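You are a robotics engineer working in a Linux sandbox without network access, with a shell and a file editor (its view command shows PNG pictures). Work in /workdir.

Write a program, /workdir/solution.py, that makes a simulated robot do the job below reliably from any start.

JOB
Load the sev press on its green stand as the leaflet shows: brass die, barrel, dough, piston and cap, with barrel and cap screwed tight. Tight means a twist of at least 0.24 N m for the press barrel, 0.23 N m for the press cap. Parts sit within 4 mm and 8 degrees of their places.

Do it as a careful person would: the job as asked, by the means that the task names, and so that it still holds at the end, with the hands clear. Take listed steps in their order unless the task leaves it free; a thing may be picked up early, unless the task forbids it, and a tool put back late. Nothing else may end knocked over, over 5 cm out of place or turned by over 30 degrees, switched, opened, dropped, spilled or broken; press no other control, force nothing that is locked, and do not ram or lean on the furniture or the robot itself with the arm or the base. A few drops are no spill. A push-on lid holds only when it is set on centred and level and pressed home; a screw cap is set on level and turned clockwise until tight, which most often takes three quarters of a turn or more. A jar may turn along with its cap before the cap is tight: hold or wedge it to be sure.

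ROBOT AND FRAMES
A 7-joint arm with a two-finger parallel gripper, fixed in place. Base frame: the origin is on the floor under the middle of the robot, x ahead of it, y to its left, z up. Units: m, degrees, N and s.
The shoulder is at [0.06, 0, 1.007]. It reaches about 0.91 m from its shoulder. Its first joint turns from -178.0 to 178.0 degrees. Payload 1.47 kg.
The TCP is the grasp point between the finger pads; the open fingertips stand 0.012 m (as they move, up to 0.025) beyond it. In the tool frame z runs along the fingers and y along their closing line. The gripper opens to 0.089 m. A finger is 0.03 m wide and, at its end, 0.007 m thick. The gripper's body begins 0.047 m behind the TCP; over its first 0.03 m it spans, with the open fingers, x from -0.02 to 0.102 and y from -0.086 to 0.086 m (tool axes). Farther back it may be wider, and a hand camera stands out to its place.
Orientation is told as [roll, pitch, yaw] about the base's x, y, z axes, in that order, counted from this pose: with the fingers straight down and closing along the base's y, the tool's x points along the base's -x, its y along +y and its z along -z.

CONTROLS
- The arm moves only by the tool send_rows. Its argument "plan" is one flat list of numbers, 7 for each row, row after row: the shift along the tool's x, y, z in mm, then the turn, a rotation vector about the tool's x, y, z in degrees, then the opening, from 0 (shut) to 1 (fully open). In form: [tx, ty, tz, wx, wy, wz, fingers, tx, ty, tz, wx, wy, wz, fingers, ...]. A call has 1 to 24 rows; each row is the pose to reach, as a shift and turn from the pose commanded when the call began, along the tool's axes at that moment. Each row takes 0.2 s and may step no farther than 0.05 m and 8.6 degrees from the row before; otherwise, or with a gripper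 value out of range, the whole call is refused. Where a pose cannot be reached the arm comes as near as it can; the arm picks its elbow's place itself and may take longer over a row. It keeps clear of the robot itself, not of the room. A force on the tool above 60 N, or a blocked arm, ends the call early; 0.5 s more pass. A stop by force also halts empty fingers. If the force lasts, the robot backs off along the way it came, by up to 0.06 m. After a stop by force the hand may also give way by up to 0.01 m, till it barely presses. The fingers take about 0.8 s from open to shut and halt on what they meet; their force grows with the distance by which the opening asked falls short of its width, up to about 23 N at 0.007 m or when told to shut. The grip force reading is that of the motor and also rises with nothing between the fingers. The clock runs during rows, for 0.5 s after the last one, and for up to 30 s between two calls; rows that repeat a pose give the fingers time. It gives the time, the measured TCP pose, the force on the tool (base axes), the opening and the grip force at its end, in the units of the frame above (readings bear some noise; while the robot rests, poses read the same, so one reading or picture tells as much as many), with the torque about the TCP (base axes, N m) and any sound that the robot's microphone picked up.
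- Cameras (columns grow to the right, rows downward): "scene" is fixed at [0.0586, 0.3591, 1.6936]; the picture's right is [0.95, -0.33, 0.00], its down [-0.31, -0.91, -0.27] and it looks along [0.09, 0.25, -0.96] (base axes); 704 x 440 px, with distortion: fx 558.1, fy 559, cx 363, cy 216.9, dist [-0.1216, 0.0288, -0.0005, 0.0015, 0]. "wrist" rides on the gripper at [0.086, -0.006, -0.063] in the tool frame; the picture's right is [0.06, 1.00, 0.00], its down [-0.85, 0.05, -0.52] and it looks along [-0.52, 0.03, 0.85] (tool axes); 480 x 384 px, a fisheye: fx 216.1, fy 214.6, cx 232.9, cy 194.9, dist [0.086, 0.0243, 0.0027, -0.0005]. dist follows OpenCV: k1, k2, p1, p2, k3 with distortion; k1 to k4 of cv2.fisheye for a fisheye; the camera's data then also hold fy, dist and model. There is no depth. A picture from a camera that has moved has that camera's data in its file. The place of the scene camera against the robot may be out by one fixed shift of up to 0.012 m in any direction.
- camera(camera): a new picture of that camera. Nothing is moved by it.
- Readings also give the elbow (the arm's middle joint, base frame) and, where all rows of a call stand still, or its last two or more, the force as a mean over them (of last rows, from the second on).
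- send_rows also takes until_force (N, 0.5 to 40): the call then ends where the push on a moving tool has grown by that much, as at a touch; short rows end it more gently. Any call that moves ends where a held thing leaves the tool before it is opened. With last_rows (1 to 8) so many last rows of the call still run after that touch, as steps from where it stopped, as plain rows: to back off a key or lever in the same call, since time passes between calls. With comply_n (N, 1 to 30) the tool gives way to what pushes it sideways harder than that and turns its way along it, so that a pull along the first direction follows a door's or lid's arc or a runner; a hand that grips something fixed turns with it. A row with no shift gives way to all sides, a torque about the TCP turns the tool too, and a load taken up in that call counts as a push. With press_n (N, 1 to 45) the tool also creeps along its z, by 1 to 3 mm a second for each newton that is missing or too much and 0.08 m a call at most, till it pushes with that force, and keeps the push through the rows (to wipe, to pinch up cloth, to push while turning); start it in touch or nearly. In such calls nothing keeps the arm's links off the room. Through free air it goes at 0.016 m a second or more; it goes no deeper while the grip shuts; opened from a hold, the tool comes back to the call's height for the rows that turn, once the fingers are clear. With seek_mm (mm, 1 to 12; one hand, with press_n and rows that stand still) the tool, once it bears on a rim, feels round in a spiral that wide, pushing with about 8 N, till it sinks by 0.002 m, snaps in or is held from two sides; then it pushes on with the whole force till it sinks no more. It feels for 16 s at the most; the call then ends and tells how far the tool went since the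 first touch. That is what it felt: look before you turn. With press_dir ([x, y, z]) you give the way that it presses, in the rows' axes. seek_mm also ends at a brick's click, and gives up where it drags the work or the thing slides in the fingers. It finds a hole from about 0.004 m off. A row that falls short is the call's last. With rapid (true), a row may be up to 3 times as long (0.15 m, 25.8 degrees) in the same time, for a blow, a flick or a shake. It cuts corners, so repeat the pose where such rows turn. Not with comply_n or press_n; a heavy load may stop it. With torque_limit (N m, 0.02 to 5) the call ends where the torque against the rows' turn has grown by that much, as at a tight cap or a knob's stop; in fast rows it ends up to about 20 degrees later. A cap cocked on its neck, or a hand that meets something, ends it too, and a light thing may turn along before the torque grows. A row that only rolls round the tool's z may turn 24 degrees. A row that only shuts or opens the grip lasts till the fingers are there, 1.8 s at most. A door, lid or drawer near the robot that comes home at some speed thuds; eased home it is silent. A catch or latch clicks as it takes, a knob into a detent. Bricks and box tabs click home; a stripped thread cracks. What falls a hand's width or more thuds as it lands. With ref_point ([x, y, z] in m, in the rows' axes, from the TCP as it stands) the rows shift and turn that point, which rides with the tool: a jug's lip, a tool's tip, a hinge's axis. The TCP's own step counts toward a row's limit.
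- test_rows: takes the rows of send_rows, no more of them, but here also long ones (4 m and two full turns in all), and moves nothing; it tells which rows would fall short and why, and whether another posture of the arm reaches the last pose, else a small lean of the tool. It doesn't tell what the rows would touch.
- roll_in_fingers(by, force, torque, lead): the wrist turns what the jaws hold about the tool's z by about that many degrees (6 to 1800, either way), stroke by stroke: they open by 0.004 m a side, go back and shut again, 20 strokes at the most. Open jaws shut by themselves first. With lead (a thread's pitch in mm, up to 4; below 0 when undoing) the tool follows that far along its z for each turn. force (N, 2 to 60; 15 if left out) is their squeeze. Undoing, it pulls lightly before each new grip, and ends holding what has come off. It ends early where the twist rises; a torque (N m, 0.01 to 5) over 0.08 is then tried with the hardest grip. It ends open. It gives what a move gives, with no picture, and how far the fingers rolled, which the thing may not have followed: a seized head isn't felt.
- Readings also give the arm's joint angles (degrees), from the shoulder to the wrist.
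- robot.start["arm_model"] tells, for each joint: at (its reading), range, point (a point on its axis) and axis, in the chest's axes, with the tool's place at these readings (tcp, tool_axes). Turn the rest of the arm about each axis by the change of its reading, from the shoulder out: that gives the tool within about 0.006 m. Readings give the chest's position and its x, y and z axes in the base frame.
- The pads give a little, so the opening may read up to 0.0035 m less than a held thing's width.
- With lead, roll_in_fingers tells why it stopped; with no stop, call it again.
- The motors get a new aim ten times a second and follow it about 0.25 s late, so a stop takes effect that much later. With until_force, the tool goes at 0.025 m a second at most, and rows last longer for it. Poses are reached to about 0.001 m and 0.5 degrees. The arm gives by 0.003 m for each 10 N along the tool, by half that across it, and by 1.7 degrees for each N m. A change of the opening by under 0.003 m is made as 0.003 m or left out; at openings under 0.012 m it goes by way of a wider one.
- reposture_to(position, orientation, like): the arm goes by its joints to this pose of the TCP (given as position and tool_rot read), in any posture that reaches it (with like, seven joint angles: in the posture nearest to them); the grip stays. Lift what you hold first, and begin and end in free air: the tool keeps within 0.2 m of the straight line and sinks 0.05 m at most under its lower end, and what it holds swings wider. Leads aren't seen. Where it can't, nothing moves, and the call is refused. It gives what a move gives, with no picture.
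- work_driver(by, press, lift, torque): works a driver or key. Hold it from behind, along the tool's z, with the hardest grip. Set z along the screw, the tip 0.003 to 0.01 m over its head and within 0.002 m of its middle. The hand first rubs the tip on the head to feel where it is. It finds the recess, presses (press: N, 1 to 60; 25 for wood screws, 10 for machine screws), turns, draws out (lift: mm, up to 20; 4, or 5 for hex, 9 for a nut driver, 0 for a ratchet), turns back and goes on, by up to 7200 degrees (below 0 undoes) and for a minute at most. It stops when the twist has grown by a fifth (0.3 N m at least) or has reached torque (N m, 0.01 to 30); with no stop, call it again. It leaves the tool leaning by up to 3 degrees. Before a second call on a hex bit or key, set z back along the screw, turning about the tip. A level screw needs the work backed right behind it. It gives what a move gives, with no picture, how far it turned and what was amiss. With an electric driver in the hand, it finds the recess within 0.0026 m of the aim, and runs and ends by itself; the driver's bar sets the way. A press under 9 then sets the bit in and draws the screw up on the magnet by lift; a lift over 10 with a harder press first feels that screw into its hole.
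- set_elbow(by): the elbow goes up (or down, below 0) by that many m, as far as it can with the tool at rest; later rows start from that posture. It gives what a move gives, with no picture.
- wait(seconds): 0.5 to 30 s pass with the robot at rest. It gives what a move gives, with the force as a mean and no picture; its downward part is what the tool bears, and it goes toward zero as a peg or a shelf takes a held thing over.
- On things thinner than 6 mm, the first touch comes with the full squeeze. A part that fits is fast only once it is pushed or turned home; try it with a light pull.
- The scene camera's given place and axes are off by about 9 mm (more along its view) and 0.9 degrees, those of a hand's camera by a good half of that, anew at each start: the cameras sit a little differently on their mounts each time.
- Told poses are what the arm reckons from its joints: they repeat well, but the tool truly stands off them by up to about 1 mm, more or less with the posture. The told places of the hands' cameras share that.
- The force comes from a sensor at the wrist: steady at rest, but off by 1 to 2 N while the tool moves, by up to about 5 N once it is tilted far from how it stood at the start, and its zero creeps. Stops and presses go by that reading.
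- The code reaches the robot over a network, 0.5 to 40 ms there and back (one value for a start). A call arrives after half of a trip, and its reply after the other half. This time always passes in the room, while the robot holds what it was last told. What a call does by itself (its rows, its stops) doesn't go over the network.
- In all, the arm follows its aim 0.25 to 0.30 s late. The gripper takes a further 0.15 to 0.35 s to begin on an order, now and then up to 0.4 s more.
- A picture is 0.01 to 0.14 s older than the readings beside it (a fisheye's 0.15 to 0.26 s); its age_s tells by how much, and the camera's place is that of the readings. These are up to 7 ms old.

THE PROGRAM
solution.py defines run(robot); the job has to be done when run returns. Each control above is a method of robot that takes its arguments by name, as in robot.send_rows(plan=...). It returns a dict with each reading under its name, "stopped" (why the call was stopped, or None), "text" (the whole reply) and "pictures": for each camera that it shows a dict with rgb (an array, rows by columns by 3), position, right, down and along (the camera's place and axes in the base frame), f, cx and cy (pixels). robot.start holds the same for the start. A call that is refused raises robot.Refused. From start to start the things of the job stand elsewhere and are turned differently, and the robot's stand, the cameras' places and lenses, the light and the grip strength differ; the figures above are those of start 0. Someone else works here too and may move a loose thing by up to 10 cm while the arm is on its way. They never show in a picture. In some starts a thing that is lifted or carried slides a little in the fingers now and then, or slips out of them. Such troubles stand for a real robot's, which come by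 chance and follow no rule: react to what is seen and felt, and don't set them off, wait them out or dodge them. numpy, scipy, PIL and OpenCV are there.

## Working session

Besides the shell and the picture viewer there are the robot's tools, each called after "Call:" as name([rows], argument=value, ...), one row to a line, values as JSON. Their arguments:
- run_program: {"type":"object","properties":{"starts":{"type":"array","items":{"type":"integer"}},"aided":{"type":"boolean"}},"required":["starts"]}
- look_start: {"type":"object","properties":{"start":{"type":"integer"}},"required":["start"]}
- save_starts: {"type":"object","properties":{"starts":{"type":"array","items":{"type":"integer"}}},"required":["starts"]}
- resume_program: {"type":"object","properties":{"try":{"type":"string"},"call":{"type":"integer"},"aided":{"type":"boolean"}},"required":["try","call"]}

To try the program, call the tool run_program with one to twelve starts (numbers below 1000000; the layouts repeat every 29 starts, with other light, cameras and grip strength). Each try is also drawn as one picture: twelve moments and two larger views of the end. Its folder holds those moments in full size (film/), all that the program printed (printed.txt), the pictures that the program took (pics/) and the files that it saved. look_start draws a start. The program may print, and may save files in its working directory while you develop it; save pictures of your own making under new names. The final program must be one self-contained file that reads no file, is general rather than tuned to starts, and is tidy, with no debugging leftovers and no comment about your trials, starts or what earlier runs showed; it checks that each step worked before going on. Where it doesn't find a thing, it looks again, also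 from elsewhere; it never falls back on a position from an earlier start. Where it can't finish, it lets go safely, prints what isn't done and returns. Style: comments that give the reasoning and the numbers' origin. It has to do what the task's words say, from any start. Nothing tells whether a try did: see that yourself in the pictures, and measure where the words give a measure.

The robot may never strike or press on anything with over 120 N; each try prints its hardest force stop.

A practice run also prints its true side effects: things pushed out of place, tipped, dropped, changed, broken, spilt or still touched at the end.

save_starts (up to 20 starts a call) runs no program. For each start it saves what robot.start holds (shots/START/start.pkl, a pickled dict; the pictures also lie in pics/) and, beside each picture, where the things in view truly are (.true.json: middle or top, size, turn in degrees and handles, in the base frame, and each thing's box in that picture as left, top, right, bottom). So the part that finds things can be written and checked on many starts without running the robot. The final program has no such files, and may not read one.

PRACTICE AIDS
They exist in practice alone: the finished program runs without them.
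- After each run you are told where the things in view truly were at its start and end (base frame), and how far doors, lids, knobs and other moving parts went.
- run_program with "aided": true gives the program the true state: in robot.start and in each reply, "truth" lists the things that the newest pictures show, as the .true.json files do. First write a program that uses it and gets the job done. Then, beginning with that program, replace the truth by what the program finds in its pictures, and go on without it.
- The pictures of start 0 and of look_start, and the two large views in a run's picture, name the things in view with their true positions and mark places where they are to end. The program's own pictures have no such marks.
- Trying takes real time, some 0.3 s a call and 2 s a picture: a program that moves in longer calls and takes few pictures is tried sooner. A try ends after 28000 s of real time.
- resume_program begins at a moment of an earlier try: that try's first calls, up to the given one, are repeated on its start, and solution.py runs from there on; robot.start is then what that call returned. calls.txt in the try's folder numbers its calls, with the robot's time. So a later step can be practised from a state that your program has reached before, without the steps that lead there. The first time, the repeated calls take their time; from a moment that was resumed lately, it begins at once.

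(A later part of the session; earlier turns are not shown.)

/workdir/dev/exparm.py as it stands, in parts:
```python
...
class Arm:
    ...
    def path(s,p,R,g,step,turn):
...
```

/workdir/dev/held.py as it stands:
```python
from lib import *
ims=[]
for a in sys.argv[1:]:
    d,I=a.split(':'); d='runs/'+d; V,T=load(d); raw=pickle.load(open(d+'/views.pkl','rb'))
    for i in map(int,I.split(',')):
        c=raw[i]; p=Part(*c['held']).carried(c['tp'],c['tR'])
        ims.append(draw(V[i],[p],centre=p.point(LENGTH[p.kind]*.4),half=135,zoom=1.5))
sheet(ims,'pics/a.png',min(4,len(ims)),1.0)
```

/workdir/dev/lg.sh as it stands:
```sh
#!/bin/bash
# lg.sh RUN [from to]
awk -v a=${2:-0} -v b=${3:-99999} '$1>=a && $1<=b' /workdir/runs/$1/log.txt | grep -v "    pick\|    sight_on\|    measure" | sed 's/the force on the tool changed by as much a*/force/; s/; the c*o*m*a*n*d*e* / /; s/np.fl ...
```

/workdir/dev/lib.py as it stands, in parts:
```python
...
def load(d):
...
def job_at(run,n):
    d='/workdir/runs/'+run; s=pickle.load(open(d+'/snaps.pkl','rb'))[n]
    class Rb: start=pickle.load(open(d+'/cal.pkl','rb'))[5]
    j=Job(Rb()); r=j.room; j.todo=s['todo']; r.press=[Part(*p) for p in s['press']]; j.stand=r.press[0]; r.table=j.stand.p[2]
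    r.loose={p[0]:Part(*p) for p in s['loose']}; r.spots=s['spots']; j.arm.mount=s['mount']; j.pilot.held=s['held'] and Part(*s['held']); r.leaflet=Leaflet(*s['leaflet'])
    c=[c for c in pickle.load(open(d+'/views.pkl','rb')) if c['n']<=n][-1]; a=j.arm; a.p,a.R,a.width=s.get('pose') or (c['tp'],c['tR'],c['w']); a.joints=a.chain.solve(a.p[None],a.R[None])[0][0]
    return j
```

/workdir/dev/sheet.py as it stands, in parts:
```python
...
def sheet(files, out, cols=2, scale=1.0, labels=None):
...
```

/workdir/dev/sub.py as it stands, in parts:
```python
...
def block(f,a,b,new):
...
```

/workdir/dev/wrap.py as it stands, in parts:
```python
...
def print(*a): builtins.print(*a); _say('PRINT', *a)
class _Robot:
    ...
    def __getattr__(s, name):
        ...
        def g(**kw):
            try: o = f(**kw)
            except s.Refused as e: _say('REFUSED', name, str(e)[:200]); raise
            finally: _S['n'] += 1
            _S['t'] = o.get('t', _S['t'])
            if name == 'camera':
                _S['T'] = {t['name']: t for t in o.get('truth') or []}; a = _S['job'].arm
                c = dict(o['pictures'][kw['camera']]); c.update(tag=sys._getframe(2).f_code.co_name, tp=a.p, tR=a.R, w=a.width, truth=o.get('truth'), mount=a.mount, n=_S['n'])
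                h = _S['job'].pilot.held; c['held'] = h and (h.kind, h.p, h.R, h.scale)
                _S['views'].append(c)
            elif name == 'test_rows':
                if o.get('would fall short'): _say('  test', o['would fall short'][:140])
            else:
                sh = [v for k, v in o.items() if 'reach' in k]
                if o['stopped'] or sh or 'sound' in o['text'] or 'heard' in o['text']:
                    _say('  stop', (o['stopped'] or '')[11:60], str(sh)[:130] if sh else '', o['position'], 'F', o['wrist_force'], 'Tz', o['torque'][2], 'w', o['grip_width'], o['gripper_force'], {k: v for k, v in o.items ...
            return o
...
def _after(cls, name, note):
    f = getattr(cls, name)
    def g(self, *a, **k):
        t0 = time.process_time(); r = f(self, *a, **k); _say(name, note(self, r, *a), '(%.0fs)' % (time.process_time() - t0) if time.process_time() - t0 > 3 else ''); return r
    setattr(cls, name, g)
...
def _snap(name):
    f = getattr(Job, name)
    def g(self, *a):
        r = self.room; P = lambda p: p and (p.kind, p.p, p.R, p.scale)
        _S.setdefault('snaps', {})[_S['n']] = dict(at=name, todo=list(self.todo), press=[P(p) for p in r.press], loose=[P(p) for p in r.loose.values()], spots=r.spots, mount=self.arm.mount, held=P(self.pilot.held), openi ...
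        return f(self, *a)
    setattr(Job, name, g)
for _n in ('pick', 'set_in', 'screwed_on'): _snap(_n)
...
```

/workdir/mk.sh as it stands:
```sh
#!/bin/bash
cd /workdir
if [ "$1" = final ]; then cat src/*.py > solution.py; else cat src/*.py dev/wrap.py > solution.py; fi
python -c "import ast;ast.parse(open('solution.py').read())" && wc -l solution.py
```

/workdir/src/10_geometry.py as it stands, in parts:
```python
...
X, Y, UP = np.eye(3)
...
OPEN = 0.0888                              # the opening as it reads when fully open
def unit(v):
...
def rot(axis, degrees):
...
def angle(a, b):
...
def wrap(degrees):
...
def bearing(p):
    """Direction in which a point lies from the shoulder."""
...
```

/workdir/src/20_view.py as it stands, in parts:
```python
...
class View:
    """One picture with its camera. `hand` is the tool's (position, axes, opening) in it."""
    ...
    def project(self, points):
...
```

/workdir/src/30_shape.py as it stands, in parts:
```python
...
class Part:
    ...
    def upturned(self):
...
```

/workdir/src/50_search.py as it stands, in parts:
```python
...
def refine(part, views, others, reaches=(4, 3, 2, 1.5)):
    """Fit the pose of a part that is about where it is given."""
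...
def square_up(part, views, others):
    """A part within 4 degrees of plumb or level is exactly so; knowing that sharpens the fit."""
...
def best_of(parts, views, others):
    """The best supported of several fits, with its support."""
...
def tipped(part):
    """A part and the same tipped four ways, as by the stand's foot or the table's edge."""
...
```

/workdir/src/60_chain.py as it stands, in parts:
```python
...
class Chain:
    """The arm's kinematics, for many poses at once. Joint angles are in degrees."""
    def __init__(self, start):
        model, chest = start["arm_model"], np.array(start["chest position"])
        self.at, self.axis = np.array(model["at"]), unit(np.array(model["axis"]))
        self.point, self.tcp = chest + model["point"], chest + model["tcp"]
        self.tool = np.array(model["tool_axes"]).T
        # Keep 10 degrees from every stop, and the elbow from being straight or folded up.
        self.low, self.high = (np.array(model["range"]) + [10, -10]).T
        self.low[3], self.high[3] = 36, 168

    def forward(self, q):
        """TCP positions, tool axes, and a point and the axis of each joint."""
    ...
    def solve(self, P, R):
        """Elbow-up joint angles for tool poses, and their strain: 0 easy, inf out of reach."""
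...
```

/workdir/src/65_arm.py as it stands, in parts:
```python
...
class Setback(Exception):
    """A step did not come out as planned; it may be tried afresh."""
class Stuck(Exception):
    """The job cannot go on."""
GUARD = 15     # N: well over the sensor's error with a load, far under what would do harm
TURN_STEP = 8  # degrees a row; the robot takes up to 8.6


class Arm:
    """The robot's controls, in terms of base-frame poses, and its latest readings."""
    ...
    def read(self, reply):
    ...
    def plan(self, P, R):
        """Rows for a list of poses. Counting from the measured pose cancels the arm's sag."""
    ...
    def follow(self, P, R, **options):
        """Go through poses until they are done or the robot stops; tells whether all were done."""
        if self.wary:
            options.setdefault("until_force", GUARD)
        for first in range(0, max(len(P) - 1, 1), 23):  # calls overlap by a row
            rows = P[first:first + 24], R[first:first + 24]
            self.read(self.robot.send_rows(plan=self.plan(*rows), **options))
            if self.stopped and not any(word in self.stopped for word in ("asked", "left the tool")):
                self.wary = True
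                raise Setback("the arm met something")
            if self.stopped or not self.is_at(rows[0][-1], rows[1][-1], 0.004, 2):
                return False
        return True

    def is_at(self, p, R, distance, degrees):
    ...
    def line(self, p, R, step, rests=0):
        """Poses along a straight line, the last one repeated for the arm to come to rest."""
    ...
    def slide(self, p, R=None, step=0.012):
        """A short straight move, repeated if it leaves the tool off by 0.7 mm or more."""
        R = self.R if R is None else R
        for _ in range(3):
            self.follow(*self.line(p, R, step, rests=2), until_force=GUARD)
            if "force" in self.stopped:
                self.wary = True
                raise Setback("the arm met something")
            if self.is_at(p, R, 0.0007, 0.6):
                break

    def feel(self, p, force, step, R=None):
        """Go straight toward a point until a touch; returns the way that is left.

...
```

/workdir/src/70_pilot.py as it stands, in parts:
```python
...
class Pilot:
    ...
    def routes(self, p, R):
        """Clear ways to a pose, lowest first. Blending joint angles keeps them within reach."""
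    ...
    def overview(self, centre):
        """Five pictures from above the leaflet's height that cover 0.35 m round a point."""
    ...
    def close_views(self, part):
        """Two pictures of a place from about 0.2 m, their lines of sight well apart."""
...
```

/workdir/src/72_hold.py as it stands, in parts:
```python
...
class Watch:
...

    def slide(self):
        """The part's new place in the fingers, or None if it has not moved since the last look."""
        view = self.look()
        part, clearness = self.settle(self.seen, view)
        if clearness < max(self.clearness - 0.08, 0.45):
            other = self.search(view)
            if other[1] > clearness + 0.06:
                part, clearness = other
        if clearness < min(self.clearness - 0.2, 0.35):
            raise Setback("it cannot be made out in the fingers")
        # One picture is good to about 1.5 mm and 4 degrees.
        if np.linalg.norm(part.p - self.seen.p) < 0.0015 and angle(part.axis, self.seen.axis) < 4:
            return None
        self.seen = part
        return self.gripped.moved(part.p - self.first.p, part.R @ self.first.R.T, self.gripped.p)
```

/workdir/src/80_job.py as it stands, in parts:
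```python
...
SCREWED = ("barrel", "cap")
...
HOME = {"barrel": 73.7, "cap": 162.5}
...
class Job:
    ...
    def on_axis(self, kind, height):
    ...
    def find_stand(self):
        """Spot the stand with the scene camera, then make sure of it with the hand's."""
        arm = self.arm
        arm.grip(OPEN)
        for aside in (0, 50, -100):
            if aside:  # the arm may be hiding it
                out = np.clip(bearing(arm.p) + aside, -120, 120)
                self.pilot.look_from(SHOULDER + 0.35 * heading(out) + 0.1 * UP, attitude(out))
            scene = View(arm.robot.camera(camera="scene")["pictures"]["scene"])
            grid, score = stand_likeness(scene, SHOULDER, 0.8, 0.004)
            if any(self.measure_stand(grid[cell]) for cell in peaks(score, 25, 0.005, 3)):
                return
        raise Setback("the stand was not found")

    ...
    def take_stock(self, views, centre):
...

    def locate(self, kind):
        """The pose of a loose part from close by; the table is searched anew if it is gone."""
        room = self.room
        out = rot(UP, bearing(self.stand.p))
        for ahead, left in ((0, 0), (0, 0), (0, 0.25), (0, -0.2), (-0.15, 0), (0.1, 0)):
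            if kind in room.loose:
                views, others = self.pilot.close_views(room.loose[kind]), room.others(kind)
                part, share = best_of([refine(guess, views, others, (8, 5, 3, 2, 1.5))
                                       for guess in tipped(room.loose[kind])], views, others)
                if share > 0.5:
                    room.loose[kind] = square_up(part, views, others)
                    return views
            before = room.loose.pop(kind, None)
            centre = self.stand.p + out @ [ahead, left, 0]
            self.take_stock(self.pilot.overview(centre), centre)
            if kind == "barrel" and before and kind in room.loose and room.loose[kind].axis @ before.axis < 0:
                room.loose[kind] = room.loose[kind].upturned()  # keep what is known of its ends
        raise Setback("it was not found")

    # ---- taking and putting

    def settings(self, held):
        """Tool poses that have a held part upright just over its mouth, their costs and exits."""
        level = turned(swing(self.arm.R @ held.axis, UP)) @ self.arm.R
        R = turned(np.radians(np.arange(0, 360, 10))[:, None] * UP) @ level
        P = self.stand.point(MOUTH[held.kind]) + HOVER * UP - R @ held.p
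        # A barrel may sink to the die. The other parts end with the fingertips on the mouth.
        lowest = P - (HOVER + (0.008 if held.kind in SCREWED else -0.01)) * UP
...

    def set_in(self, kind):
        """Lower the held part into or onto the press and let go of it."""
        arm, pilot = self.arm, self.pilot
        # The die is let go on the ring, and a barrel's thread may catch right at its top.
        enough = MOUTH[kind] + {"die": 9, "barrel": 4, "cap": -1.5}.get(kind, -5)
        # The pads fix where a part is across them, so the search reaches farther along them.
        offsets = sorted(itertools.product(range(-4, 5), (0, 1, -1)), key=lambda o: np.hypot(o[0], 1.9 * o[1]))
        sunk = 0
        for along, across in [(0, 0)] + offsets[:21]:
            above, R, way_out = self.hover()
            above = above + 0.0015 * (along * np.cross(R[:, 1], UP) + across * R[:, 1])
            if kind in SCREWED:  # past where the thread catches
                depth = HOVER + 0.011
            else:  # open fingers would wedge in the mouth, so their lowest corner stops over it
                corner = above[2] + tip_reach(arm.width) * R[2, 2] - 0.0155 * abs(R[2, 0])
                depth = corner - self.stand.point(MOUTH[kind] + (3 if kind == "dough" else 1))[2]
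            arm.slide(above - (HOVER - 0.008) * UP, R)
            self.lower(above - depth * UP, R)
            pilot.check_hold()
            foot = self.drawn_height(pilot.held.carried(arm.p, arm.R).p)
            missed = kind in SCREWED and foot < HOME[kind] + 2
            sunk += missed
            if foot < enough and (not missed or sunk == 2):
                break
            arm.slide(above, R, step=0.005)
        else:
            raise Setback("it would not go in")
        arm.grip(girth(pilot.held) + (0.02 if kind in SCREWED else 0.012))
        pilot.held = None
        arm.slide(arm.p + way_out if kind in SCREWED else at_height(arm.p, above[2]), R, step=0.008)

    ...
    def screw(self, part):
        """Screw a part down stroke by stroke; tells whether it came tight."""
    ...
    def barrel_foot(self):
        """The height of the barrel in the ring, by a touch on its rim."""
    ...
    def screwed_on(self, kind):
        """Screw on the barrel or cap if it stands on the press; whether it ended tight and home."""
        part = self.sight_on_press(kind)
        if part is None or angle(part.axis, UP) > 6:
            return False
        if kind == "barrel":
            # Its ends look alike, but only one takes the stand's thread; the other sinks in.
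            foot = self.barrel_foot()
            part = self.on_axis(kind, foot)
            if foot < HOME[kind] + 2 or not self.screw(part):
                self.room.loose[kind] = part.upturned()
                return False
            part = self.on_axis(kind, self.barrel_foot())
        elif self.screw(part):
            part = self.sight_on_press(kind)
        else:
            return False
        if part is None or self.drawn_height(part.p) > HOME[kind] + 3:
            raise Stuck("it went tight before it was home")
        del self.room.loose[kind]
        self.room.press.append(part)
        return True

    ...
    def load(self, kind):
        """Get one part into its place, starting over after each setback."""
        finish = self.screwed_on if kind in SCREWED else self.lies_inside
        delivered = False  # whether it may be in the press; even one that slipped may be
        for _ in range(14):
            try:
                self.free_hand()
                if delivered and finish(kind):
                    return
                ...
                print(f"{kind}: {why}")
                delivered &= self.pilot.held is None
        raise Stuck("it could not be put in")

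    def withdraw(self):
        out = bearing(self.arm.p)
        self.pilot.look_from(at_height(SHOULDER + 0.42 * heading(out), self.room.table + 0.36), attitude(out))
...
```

View /workdir/pics/a.png

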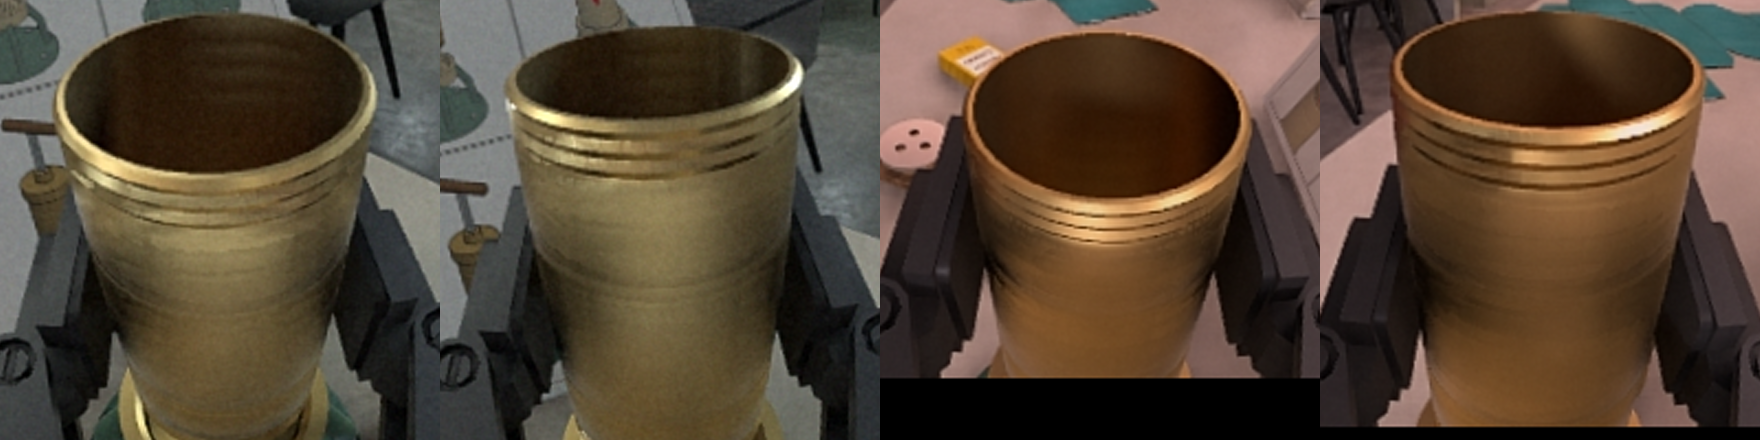

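```bash
cd /workdir && dev/lg.sh 025_start45 | grep -A22 "piston: done" | cut -c1-165; python dev/held.py 025_start25:13,14 025_start45:37,38
```

```text
275 478 PRINT piston: done
282 486 locate cap [0.179 0.421 0.754] tilt 106 err [0. 0. 0.9]/105 sup 0.70 v41 
282 486 choose_grip cost 0.46 slant 100 lean 6 cam -0.98 open 0.022 
292 504 pick w 0.0095 28.2 v43 0.58 0.62 
296 511 slide SLID 5.9 cap [0.442 0.473 0.981] tilt 7 err [-3.9 -0. 2.3]/5 w 0.0095 28.2 v44 0.20 0.61 
299 514 slide same cap [0.441 0.473 0.982] tilt 0 err [-3.7 0.2 2.5]/3 w 0.0095 28.0 v45 0.61 
301 519 stop row 12: force [0.4255, 0.471, 0.9601] F [-0.4, -0.4, -0.8] Tz -0.02 w 0.0095 27.7 
302 520 stop row 2: force [0.4254, 0.471, 0.9601] F [-0.5, -0.6, -0.5] Tz 0.01 w 0.0095 28.0 
308 525 slide SLID 5.3 cap [0.442 0.473 0.981] tilt 2 err [-3.5 -0.4 1.6]/3 w 0.0095 27.4 v46 0.58 
311 527 slide same cap [0.441 0.474 0.982] tilt 0 err [-2.6 0. 1.6]/1 w 0.0095 28.0 v47 0.68 
314 532 stop row 11: force [0.426, 0.4711, 0.9616] F [0.3, -0.5, -3.0] Tz 0.05 w 0.0091 28.1 
315 533 stop row 4: force [0.426, 0.4712, 0.96] F [-0.4, -0.5, -0.4] Tz 0.0 w 0.0091 28.4 
316 535 stop row 3: force [0.4259, 0.4712, 0.96] F [-0.2, -0.3, 0.0] Tz -0.02 w 0.0091 27.7 
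321 539 slide SLID 4.7 cap [0.443 0.474 0.981] tilt 4 err [-1.7 -0.5 0. ]/4 w 0.0091 28.1 v48 0.66 
324 540 slide same cap [0.441 0.473 0.982] tilt 0 err [-1.1 0.3 0.8]/1 w 0.0091 28.0 v49 0.69 
326 545 stop row 13: force [0.4232, 0.4708, 0.9577] F [0.4, -0.1, -4.0] Tz 0.05 w 0.0091 27.8 
327 546 stop row 3: force [0.4232, 0.4708, 0.9577] F [0.1, -0.5, 0.1] Tz 0.0 w 0.0091 28.5 
329 552 set_in {'foot': 169.608, 'sunk': 0, 'along': -1, 'across': 0}
337 565 sight_on_press cap [0.441 0.473 0.953] tilt 0 err [ 0.4 0.2 -0.4]/0 foot 169.3 v51 
369 652 stop row 15: the torque grew by the amount asked [0.4417, 0.4731, 1.0035] F [-0.1, -0.2, 0.1] Tz -0.06 w 0.0141 28.1 
382 665 tighten {'twists': [-0.06, -0.0, 0.12, 0.21, 0.26, 0.27, 0.28, 0.32, 0.35, 0.35, 0.35, 0.38, 0.46], 'zero': -0.02}
382 665 tighten 0.49 
383 667 screw {'total': 801.4, 'stalls': 0, 'zero': -0.02}
```

View /workdir/pics/a.png

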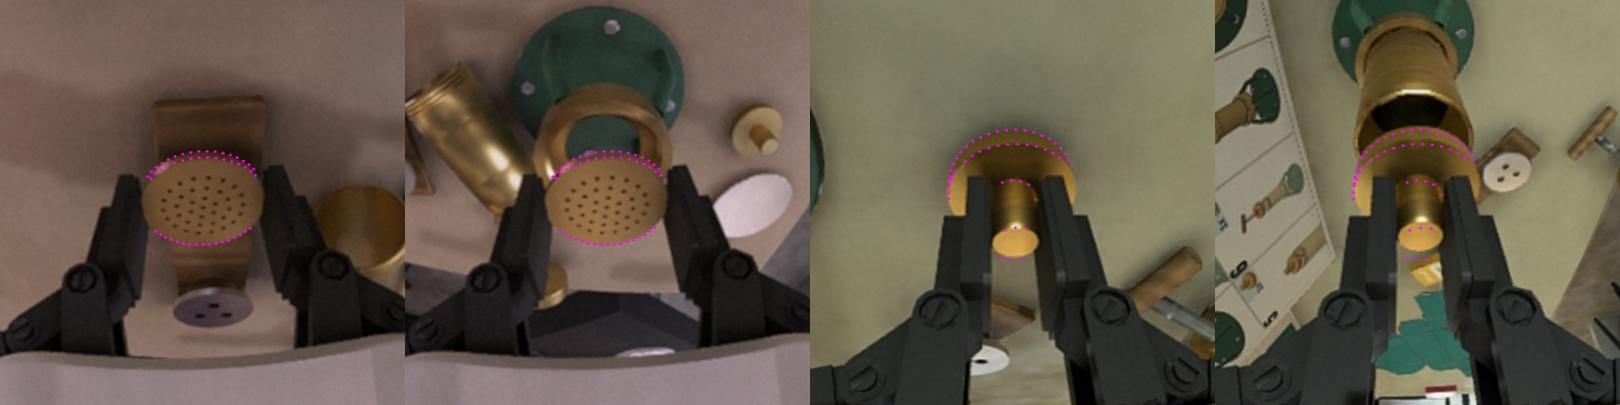

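```bash
cd /workdir && cat > solution.py <<'E'
def run(robot):
    s=robot.start; print(s['stopped'], s['joint angles'], s['position'], s['tool_rot'], s.get('elbow'))
E
sed -n '162,170p' runs/025_start28/calls.txt | tr '\n' ';'; sed -n '312,317p' runs/025_start36/calls.txt | tr '\n' ';'
```

```text
162 254.5 s send_rows;163 255.6 s send_rows;164 257.2 s send_rows;165 257.4 s test_rows;166 258.5 s send_rows;167 259.7 s send_rows;168 259.9 s test_rows;169 263.0 s send_rows;170 264.2 s send_rows;312 530.0 s camera;313 532.6 s send_rows;314 532.8 s test_rows;315 538.2 s send_rows;316 540.4 s send_rows;317 541.2 s test_rows;
```

Call:
resume_program(try="runs/025_start28", call=166, aided=true)

```text
start 28: the program ran to its end; ended at 259 s after 0 calls; force stops 0; side effects: none; picture: runs/026_start28/film.png
truly, at the start (base frame, m): brass sev die middle [0.039, 0.708, 0.768], turned 74.0 degrees; gram flour dough middle [0.14, 0.574, 0.779], turned -120.0 degrees; press piston middle [0.415, 0.571, 0.762], turned 101.0 degrees; press barrel middle [0.13, 0.661, 0.772], turned 124.0 degrees; press cap middle [0.066, 0.536, 0.765], turned -142.0 degrees; steel gathiya die middle [-0.007, 0.625, 0.768], turned 63.0 degrees; die rest middle [0.014, 0.665, 0.757], turned -27.0 degrees
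truly, at the end (base frame, m): gram flour dough middle [0.14, 0.574, 0.779], turned -120.0 degrees; press piston middle [0.415, 0.571, 0.762], turned 101.0 degrees; press barrel middle [0.224, 0.65, 0.866], turned -104.0 degrees; press cap middle [0.066, 0.536, 0.765], turned -142.0 degrees; leaflet middle [0.256, 0.856, 0.88], turned -28.0 degrees; dough saucer middle [0.202, 0.508, 0.751], turned 25.0 degrees; steel gathiya die middle [-0.018, 0.634, 0.768], turned 80.0 degrees; die rest middle [-0.024, 0.682, 0.757], turned 0.0 degrees; teal mailer right inner wall middle [-0.201, 0.856, 0.749], turned to 0.0 degrees (shut 90.0, open 0.0)
truly, parts that move: teal mailer right inner wall turns from 90 (shut) to 0 (open) degrees: 0 at the start, 0 to 0 on the way, 0 at the end; teal mailer right wall top turns from 90 (shut) to 0 (open) degrees: 0 at the start, 0 to 0 on the way, 0 at the end; teal mailer right outer wall turns from 90 (shut) to 0 (open) degrees: -0 at the start, -0 to -0 on the way, -0 at the end; teal mailer right back ear turns from 90 (shut) to 0 (open) degrees: 0 at the start, 0 to 0 on the way, 0 at the end; teal mailer right lid wing turns from 90 (shut) to 0 (open) degrees: 0 at the start, 0 to 0 on the way, 0 at the end; teal mailer right front ear turns from 90 (shut) to 0 (open) degrees: -0 at the start, -0 to -0 on the way, -0 at the end
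stopped in row 3: the arm was blocked (arm near the robot's body); the commanded pose is now the measured one [108.3, 58.3, -13.1, 58.7, -57.3, 89.9, -62.4] [0.1598, 0.6589, 0.9264] [1.3, -71.7, -4.6] [-0.0149, 0.2659, 1.117]
```

```bash
cd /workdir && ls runs/026_start28/film | tr '\n' ' '; python - <<'E'
import cv2
im=cv2.imread('runs/026_start28/film.png'); print(im.shape); h=im.shape[0]
cv2.imwrite('pics/a.png',im[int(h*0.55):])
E
```

```text
00_0s.png 01_22s.png 02_41s.png 03_53s.png 04_83s.png 05_100s.png 06_119s.png 07_145s.png 08_172s.png 09_195s.png 10_229s.png 11_259s.png (1000, 1280, 3)
```

View /workdir/pics/a.png

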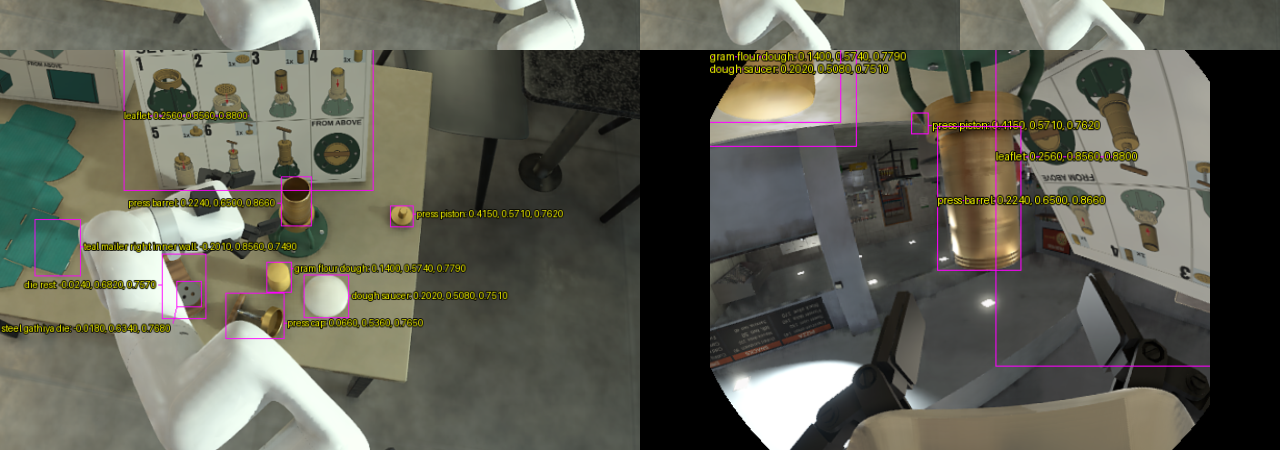

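```bash
cd /workdir && cat src/*.py > solution.py && cat >> solution.py <<'E'
def run(robot):
    a=Arm.__new__(Arm); a.robot=robot; a.read(robot.start); a.opening=OPEN
    for d,step in (([0,0,0.03],0.005),([0,0,0.03],0.01),([0,0,-0.06],0.01),([0,0,0.09],0.03),([0,0,-0.09],0.03),([0,0,0.09],0.02),([0,0,0.06],0.02)):
        p=a.p+d; plan=a.plan(*a.line(p,a.R,step*1.01,2)); t=robot.test_rows(plan=plan)
        r=robot.send_rows(plan=plan); a.read(r); print(d,step,t['text'][:60],'|',(r['stopped'] or '')[:70],np.round(1000*(a.p-p)),r['joint angles'])
E
```

```text
(no output)
```

Call:
resume_program(try="runs/025_start28", call=166, aided=true)

```text
start 28: the program ran to its end; ended at 270 s after 14 calls; force stops 0; side effects: none; picture: runs/027_start28/film.png
truly, at the start (base frame, m): brass sev die middle [0.039, 0.708, 0.768], turned 74.0 degrees; gram flour dough middle [0.14, 0.574, 0.779], turned -120.0 degrees; press piston middle [0.415, 0.571, 0.762], turned 101.0 degrees; press barrel middle [0.13, 0.661, 0.772], turned 124.0 degrees; press cap middle [0.066, 0.536, 0.765], turned -142.0 degrees; steel gathiya die middle [-0.007, 0.625, 0.768], turned 63.0 degrees; die rest middle [0.014, 0.665, 0.757], turned -27.0 degrees
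truly, at the end (base frame, m): gram flour dough middle [0.14, 0.574, 0.779], turned -120.0 degrees; press piston middle [0.415, 0.571, 0.762], turned 101.0 degrees; press barrel middle [0.224, 0.65, 0.866], turned -104.0 degrees; press cap middle [0.066, 0.536, 0.765], turned -142.0 degrees; leaflet middle [0.256, 0.856, 0.88], turned -28.0 degrees; steel gathiya die middle [-0.018, 0.634, 0.768], turned 80.0 degrees; dough saucer middle [0.202, 0.508, 0.751], turned 25.0 degrees; die rest middle [-0.024, 0.682, 0.757], turned 0.0 degrees
truly, parts that move: teal mailer right inner wall turns from 90 (shut) to 0 (open) degrees: 0 at the start, 0 to 0 on the way, 0 at the end
[0, 0, 0.03] 0.005 every row is in reach |  [ 0. -1. -4.] [108.4, 56.2, -13.2, 58.4, -57.5, 91.1, -64.8]
[0, 0, 0.03] 0.01 every row is in reach | stopped in row 1: the arm was blocked (arm near the robot's body); the [  0.  -0. -30.] [108.4, 56.2, -13.2, 58.4, -57.5, 91.1, -64.8]
[0, 0, -0.06] 0.01 every row is in reach |  [-0. -0. -0.] [107.9, 61.1, -12.5, 58.7, -57.2, 88.9, -60.1]
[0, 0, 0.09] 0.03 every row is in reach |  [ 0. -0.  0.] [106.8, 53.9, -9.7, 57.3, -60.4, 93.7, -66.8]
[0, 0, -0.09] 0.03 every row is in reach |  [-0.  0. -1.] [106.1, 60.8, -8.9, 58.5, -60.0, 90.2, -59.4]
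[0, 0, 0.09] 0.02 every row is in reach |  [0. 1. 1.] [106.5, 54.1, -9.3, 56.9, -60.7, 93.9, -66.9]
[0, 0, 0.06] 0.02 every row is in reach |  [ 0.  0. -0.] [106.7, 51.8, -9.8, 52.4, -61.3, 96.8, -73.1]
```

```bash
cd /workdir && cat src/*.py > solution.py && cat >> solution.py <<'E'
def run(robot):
    a=Arm.__new__(Arm); a.robot=robot; a.read(robot.start); a.opening=OPEN; n=0
    for d,step in [([0,0,0.03],0.005)]+[([0,0,0.03],0.01)]*5:
        p=a.p+d; plan=a.plan(*a.line(p,a.R,step*1.01,2))
        r=robot.send_rows(plan=plan); a.read(r); print(d,step,(r['stopped'] or '')[:40],np.round(1000*(a.p-p)),r['joint angles'])
        if r['stopped']:
            n+=1
            if n>1: p=a.p; r=robot.set_elbow(by=0.05); a.read(r); print('elbow',r['stopped'],np.round(1000*(a.p-p)),r['joint angles'])
E
```

```text
(no output)
```

Call:
resume_program(try="runs/025_start28", call=166, aided=true)

```text
start 28: the program ran to its end; ended at 268 s after 10 calls; force stops 0; side effects: none; picture: runs/028_start28/film.png
truly, at the start (base frame, m): brass sev die middle [0.039, 0.708, 0.768], turned 74.0 degrees; gram flour dough middle [0.14, 0.574, 0.779], turned -120.0 degrees; press piston middle [0.415, 0.571, 0.762], turned 101.0 degrees; press barrel middle [0.13, 0.661, 0.772], turned 124.0 degrees; press cap middle [0.066, 0.536, 0.765], turned -142.0 degrees; steel gathiya die middle [-0.007, 0.625, 0.768], turned 63.0 degrees; die rest middle [0.014, 0.665, 0.757], turned -27.0 degrees
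truly, at the end (base frame, m): gram flour dough middle [0.14, 0.574, 0.779], turned -120.0 degrees; press piston middle [0.415, 0.571, 0.762], turned 101.0 degrees; press barrel middle [0.224, 0.65, 0.866], turned -104.0 degrees; press cap middle [0.066, 0.536, 0.765], turned -142.0 degrees; leaflet middle [0.256, 0.856, 0.88], turned -28.0 degrees; dough saucer middle [0.202, 0.508, 0.751], turned 25.0 degrees; steel gathiya die middle [-0.018, 0.634, 0.768], turned 80.0 degrees; die rest middle [-0.024, 0.682, 0.757], turned 0.0 degrees
truly, parts that move: teal mailer right inner wall turns from 90 (shut) to 0 (open) degrees: 0 at the start, 0 to 0 on the way, 0 at the end
[0, 0, 0.03] 0.005  [ 0. -1. -4.] [108.5, 56.1, -13.2, 58.6, -57.5, 91.0, -64.8]
[0, 0, 0.03] 0.01 stopped in row 2: the arm was blocked (a [  0.   0. -30.] [108.5, 56.1, -13.2, 58.6, -57.5, 91.1, -64.8]
[0, 0, 0.03] 0.01 stopped in row 1: the arm was blocked (a [  0.   0. -30.] [108.4, 56.1, -13.2, 58.6, -57.5, 91.1, -64.7]
elbow None [0. 0. 0.] [108.4, 56.1, -13.2, 58.6, -57.5, 91.1, -64.7]
[0, 0, 0.03] 0.01 stopped in row 2: the arm was blocked (a [  0.   0. -30.] [108.4, 56.1, -13.1, 58.6, -57.5, 91.1, -64.7]
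elbow None [0. 0. 0.] [108.4, 56.1, -13.1, 58.6, -57.5, 91.1, -64.7]
[0, 0, 0.03] 0.01 stopped in row 2: the arm was blocked (a [  0.   0. -30.] [108.4, 56.1, -13.1, 58.6, -57.6, 91.1, -64.7]
elbow None [0. 0. 0.] [108.4, 56.1, -13.1, 58.6, -57.6, 91.1, -64.7]
[0, 0, 0.03] 0.01 stopped in row 2: the arm was blocked (a [  0.   0. -30.] [108.4, 56.1, -13.1, 58.6, -57.6, 91.1, -64.7]
elbow None [0. 0. 0.] [108.4, 56.1, -13.1, 58.6, -57.6, 91.1, -64.7]
```

```bash
cd /workdir && cat > dev/t35.py <<'E'
from lib import *
C=[]
for d in sorted(glob.glob('runs/02[2345]*')):
    raw=pickle.load(open(d+'/views.pkl','rb'))
    for i,c in enumerate(raw):
        if c['model']!='fisheye': continue
        a=angle(unit(np.array([-0.1,0.25,1.2])-c['position']),unit(np.array(c['along'])-0.3*np.array(c['down'])))
        if a<50: C.append((a,d,i,c))
C.sort(key=lambda r:r[0]); ims=[]; seen=set()
for a,d,i,c in C:
    if d in seen: continue
    seen.add(d); c['rgb']=cv2.imdecode(c['rgb'],1); v=View(c); im=c['rgb'][...,::-1].copy(); print(round(a),d,i,c['position'])
    for p in ([0.06,0,1.007],[0.0586,0.359,1.69],[-0.08,0.27,1.15]): cv2.circle(im,tuple(v.project(np.array(p)).astype(int)),4,(255,0,255),-1)
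    ims.append(im)
    if len(ims)==3: break
sheet(ims,'pics/a.png',3,1.0)
E
python dev/t35.py
```

```text
42 runs/025_start26 36 [0.4651 0.3665 0.8994]
45 runs/023_start14 60 [0.579  0.1871 0.8931]
```

View /workdir/pics/a.png

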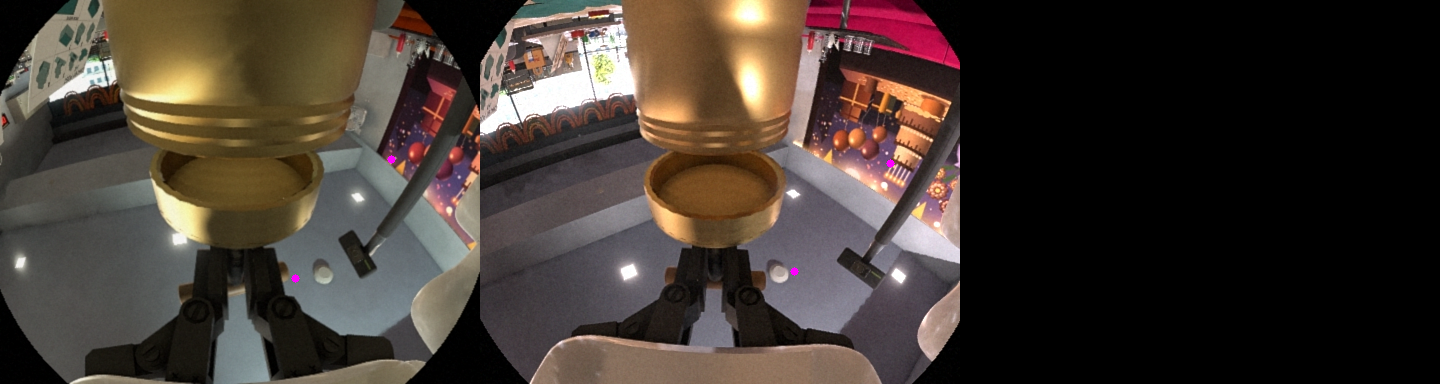

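```bash
cd /workdir && cat > dev/t36.py <<'E'
from lib import *
V=[]
for d,i in (('runs/025_start26',36),('runs/023_start14',60)):
    c=pickle.load(open(d+'/views.pkl','rb'))[i]; c['rgb']=cv2.imdecode(c['rgb'],1); V.append(View(c))
obs=[(0,(380,236)),(0,(455,112)),(1,(882-480,238)),(1,(945-480,130))]
def f(x): return np.concatenate([V[k].project(np.array([x[0],x[1],x[2+j]]))-uv for j,(k,uv) in enumerate(obs)])
r=least_squares(f,[0,0.1,1.5,1,1.5,1]); print(r.x,r.fun)
r=least_squares(lambda x:np.r_[V[0].project(x)-(357,254),V[1].project(x)-(382,267)],[0,0,1.5]); print(r.x,r.fun)
st=pickle.load(open('runs/025_start28/cal.pkl','rb'))[5]; ch=Chain(st)
for q in ([108.4,56.1,-13.2,58.6,-57.5,91.1,-64.7],[108.3, 58.3, -13.1, 58.7, -57.3, 89.9, -62.4],[106.8, 53.9, -9.7, 57.3, -60.4, 93.7, -66.8],[106.7, 51.8, -9.8, 52.4, -61.3, 96.8, -73.1]): print(ch.forward(np.array([q]))[2][0][[2,3,4,5]].round(3).tolist())
print([k for k in st])
E
python dev/t36.py
```

```text
[-0.0745  0.1814  1.4048  0.9745  1.3856  1.0028] [-1.6317 -1.3213  1.2265  0.6023 -1.6634 -1.2489  1.323   0.6703]
[-0.1819  0.1623  1.6643] [ 0.5106 -0.4091 -0.5718  0.3119]
[[-0.017, 0.231, 1.171], [-0.014, 0.262, 1.128], [-0.067, 0.602, 1.061], [-0.067, 0.602, 1.061]]
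[[-0.018, 0.237, 1.161], [-0.015, 0.266, 1.118], [-0.067, 0.604, 1.037], [-0.067, 0.604, 1.037]]
[[-0.008, 0.227, 1.18], [-0.009, 0.258, 1.138], [-0.069, 0.601, 1.089], [-0.069, 0.601, 1.089]]
[[-0.006, 0.221, 1.188], [-0.007, 0.254, 1.148], [-0.071, 0.599, 1.141], [-0.071, 0.599, 1.141]]
['stopped', 'text', 't', 'position', 'tool_rot', 'wrist_force', 'torque', 'grip_width', 'gripper_force', 'joint angles', 'elbow', 'chest position', 'chest axes', 'truth', 'pictures', 'arm_model']
```

```bash
cd /workdir && cat > dev/t37.py <<'E'
from lib import *
import json
ims=[]
c=json.load(open('start0/pics/000_wrist.json')); c['rgb']=cv2.imread('start0/pics/000_wrist.png')[...,::-1]
L=[c]
C=[]
for d in sorted(glob.glob('runs/02[45]*')):
    for i,c in enumerate(pickle.load(open(d+'/views.pkl','rb'))):
        if c['model']!='fisheye': continue
        to=np.array([-0.13,0.18,0.8])-c['position']; a=angle(unit(to),unit(np.array(c['along'])-0.3*np.array(c['down'])))
        if a<50 and c['position'][0]<0.15: C.append((a+100*c['position'][0],d,i,c))
C.sort(key=lambda r:r[0]); seen=set()
for a,d,i,c in C:
    if d not in seen and len(L)<3: seen.add(d); c['rgb']=cv2.imdecode(c['rgb'],1); L.append(c); print(d,i,c['position'])
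for c in L:
    c.setdefault('f',c.get('fx')); v=View(c); im=c['rgb'][...,::-1].copy()
    for xy,col in (([-0.0745,0.1814],(255,0,255)),([-0.18,0.162],(0,255,0))):
        for z in np.arange(0.6,1.1,0.1): cv2.circle(im,tuple(v.project(np.r_[xy,z]).astype(int)),3,col,-1)
    ims.append(im)
sheet(ims,'pics/a.png',3,1.0)
E
python dev/t37.py
```

```text
runs/025_start28 94 [-0.1325  0.6088  1.1362]
runs/025_start36 42 [0.0691 0.471  1.1242]
```

View /workdir/pics/a.png

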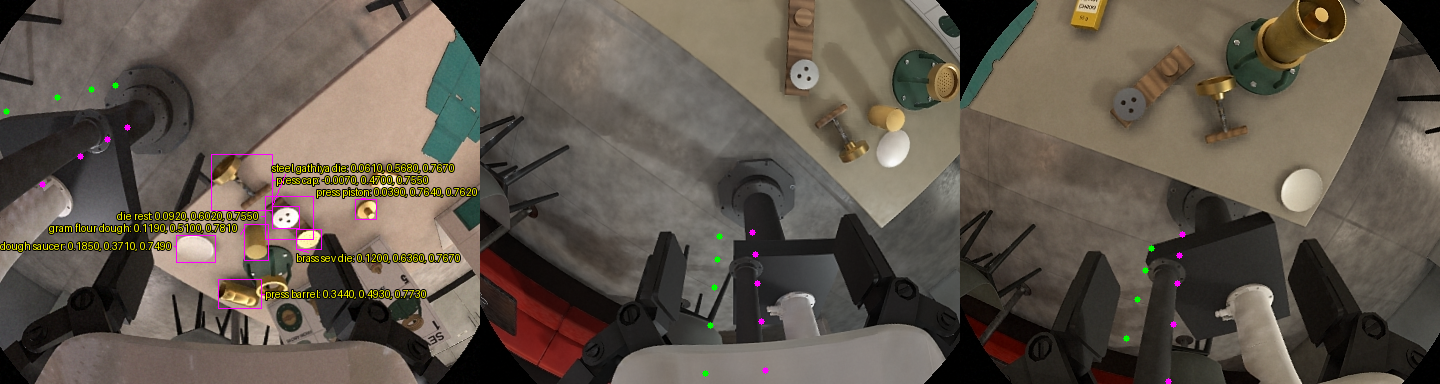

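```bash
cd /workdir && cat > dev/e2.py <<'E'
import sys; sys.path.insert(0,'dev'); from sub import *
sub('60','''        self.low[3], self.high[3] = 36, 168
''','''        self.low[3], self.high[3] = 36, 168
        self.high[0] = 106  # farther left, the elbow nears the mast on the robot's pedestal
''')
sub('65','''            if self.stopped and not any(word in self.stopped for word in ("asked", "left the tool")):
''','''            if self.stopped and not any(words in self.stopped for words in HARMLESS_STOPS):
''')
sub('65','''TURN_STEP = 8  # degrees a row; the robot takes up to 8.6
''','''TURN_STEP = 8  # degrees a row; the robot takes up to 8.6
# Stops that are no bump: a limit that was asked for, a slip, the robot keeping clear of itself.
HARMLESS_STOPS = ("asked", "left the tool", "near the robot's body")
''')
sub('65','''            if self.is_at(p, R, 0.0007, 0.6):
                break
''','''            if self.is_at(p, R, 0.0007, 0.6):
                break
        if not self.is_at(p, R, 0.005, 3):
            raise Setback("the arm fell short")
''')
sub('80','''        for aside in (0, 50, -100):
            if aside:  # the arm may be hiding it
                out = np.clip(bearing(arm.p) + aside, -120, 120)
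''','''        for out in (None, 90, -20):
            if out is not None:  # the arm may be hiding it
''')
sub('72','''        if clearness < min(self.clearness - 0.2, 0.35):
            raise Setback("it cannot be made out in the fingers")
''','''        if clearness < 0.35:
            if part.kind == "cap":  # only the cap would fall off the press if let go askew
                raise Setback("it cannot be made out in the fingers")
            return None
''')
sub('72','''    def slide(self):''','''    def upturn(self):
        """Count the part's other end as its foot from now on."""
        self.gripped, self.first, self.seen = (part.upturned() for part in (self.gripped, self.first, self.seen))

    def slide(self):''')
sub('80','def set_in(self, kind):','def set_in(self, kind, turned_over=False):')
sub('80','''        sunk = 0
''','')
block('80','            missed = kind in SCREWED and foot < HOME','        else:\n            raise Setback("it would not go in")','''            # The barrel's ends look alike, but only one takes the stand's thread; the other sinks in.
            wrong_end = kind == "barrel" and foot < HOME[kind] + 4 and not turned_over
            beside = kind == "cap" and foot < HOME[kind] + 1.5
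            if foot < enough and not (wrong_end or beside):
                break
            arm.slide(above, R, step=0.005)
            if wrong_end:
                pilot.held = pilot.held.upturned()
                self.watch.upturn()
                return self.set_in(kind, turned_over=True)
''')
sub('80','''            # Its ends look alike, but only one takes the stand's thread; the other sinks in.
            foot = self.barrel_foot()
            part = self.on_axis(kind, foot)
            if foot < HOME[kind] + 2 or not self.screw(part):
''','''            foot = self.barrel_foot()
            part = self.on_axis(kind, foot)
            if foot < HOME[kind] + 2 or not self.screw(part):  # no thread holds it: wrong end down
''')
sub('80','''        raise Setback("it was not found")
''','''        raise Stuck("it was not found within reach")
''')
sub('dev/wrap.py',"(o['stopped'] or '')[11:60]","(o['stopped'] or '')[11:(60 if 'blocked' not in (o['stopped'] or '') else 90)]")
sub('dev/wrap.py',"o['joint angles'] if sh else ''","o['joint angles'] if sh or 'blocked' in (o['stopped'] or '') else ''")
sub('dev/wrap.py',"    def g(self, *a):\n        r = self.room","    def g(self, *a, **k):\n        r = self.room")
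sub('dev/wrap.py',"        return f(self, *a)\n","        return f(self, *a, **k)\n")
E
python dev/e2.py; cat > dev/t38.py <<'E'
from lib import *
from multiprocessing import Pool
def work(d):
    sn=pickle.load(open(d+'/snaps.pkl','rb')); out=d[5:].replace('_start','_')
    for n,s in sn.items():
        if s['at']=='set_in' and s['held'][0]=='barrel':
            j=job_at(d[5:],n); h=j.pilot.held; a=j.arm
            P,R,c,_=j.settings(h); i=c.argmin(); a.p,a.R=P[i],R[i]; a.joints=a.chain.solve(a.p[None],a.R[None])[0][0]; j.pilot.held=h.upturned()
            P,R,c2,_=j.settings(h.upturned()); k=c2.argmin()
            way=next(j.pilot.routes(P[k],R[k]),None) if np.isfinite(c2[k]) else None
            return out+' %.0f %.1f>%.1f %s'%(angle(h.axis,-UP),c.min(),c2.min(),'-' if way is None else '%.2f'%(way[0][:,2].max()-j.room.table))
print(' | '.join(filter(None,Pool().map(work,sorted(glob.glob('runs/02[345]*'))))))
E
OMP_NUM_THREADS=1 python dev/t38.py
```

```text
023_11 90 0.0>0.3 0.22 | 023_12 90 0.2>inf - | 023_13 80 0.4>inf - | 023_14 90 0.1>3.4 0.25 | 023_15 90 0.0>inf - | 023_17 80 0.0>inf - | 023_5 80 0.0>inf - | 023_6 100 0.3>0.3 0.37 | 024_18 90 0.0>0.3 0.22 | 024_19 90 0.1>inf - | 024_20 90 0.1>inf - | 024_21 90 0.1>inf - | 024_22 100 0.0>inf - | 024_23 90 0.0>0.3 0.22 | 024_5 80 0.0>inf - | 025_24 90 0.0>inf - | 025_25 80 0.0>inf - | 025_26 90 0.0>1.8 0.32 | 025_27 90 0.0>1.6 0.32 | 025_28 90 0.1>inf - | 025_29 90 0.0>0.3 0.22 | 025_31 90 0.1>inf - | 025_36 90 0.0>0.3 0.22 | 025_45 90 0.0>2.5 0.22
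```

```bash
cd /workdir && cat > dev/e3.py <<'E'
import sys; sys.path.insert(0,'dev'); from sub import *
block('80','    def locate(self, kind):','    # ---- taking and putting','''    def examine(self, kind):
        """Measure a loose part from close by; gives the pictures, or None if it is not there."""
        room = self.room
        if kind not in room.loose:
            return None
        views, others = self.pilot.close_views(room.loose[kind]), room.others(kind)
        part, share = best_of([refine(guess, views, others, (8, 5, 3, 2, 1.5))
                               for guess in tipped(room.loose[kind])], views, others)
        if share < 0.5:
            return None
        room.loose[kind] = square_up(part, views, others)
        return views

    def locate(self, kind):
        """Examine a loose part; if it is gone, search the table anew, in ever wider sweeps."""
        room, out = self.room, rot(UP, bearing(self.stand.p))
        before = room.loose.get(kind)
        sweeps = [(0, 0), (0, 0.25), (0, -0.2), (-0.15, 0), (0.1, 0)]
        while not (views := self.examine(kind)):
            room.loose.pop(kind, None)
            if not sweeps:
                raise Setback("it was not found")
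            centre = self.stand.p + out @ [*sweeps.pop(0), 0]
            self.take_stock(self.pilot.overview(centre), centre)
        if kind == "barrel" and before and room.loose[kind].axis @ before.axis < 0:
            room.loose[kind] = room.loose[kind].upturned()  # keep what is known of its ends
        return views

''')
sub('80','''        for _ in range(14):
''','''        setbacks = []
        for _ in range(16):
''')
sub('80','''                delivered &= self.pilot.held is None
''','''                delivered &= self.pilot.held is None
                setbacks.append(str(why))
                if setbacks.count(str(why)) == 5:
                    raise
''')
E
python dev/e3.py; ./mk.sh; python -c "import solution"
```

```text
1767 solution.py
```

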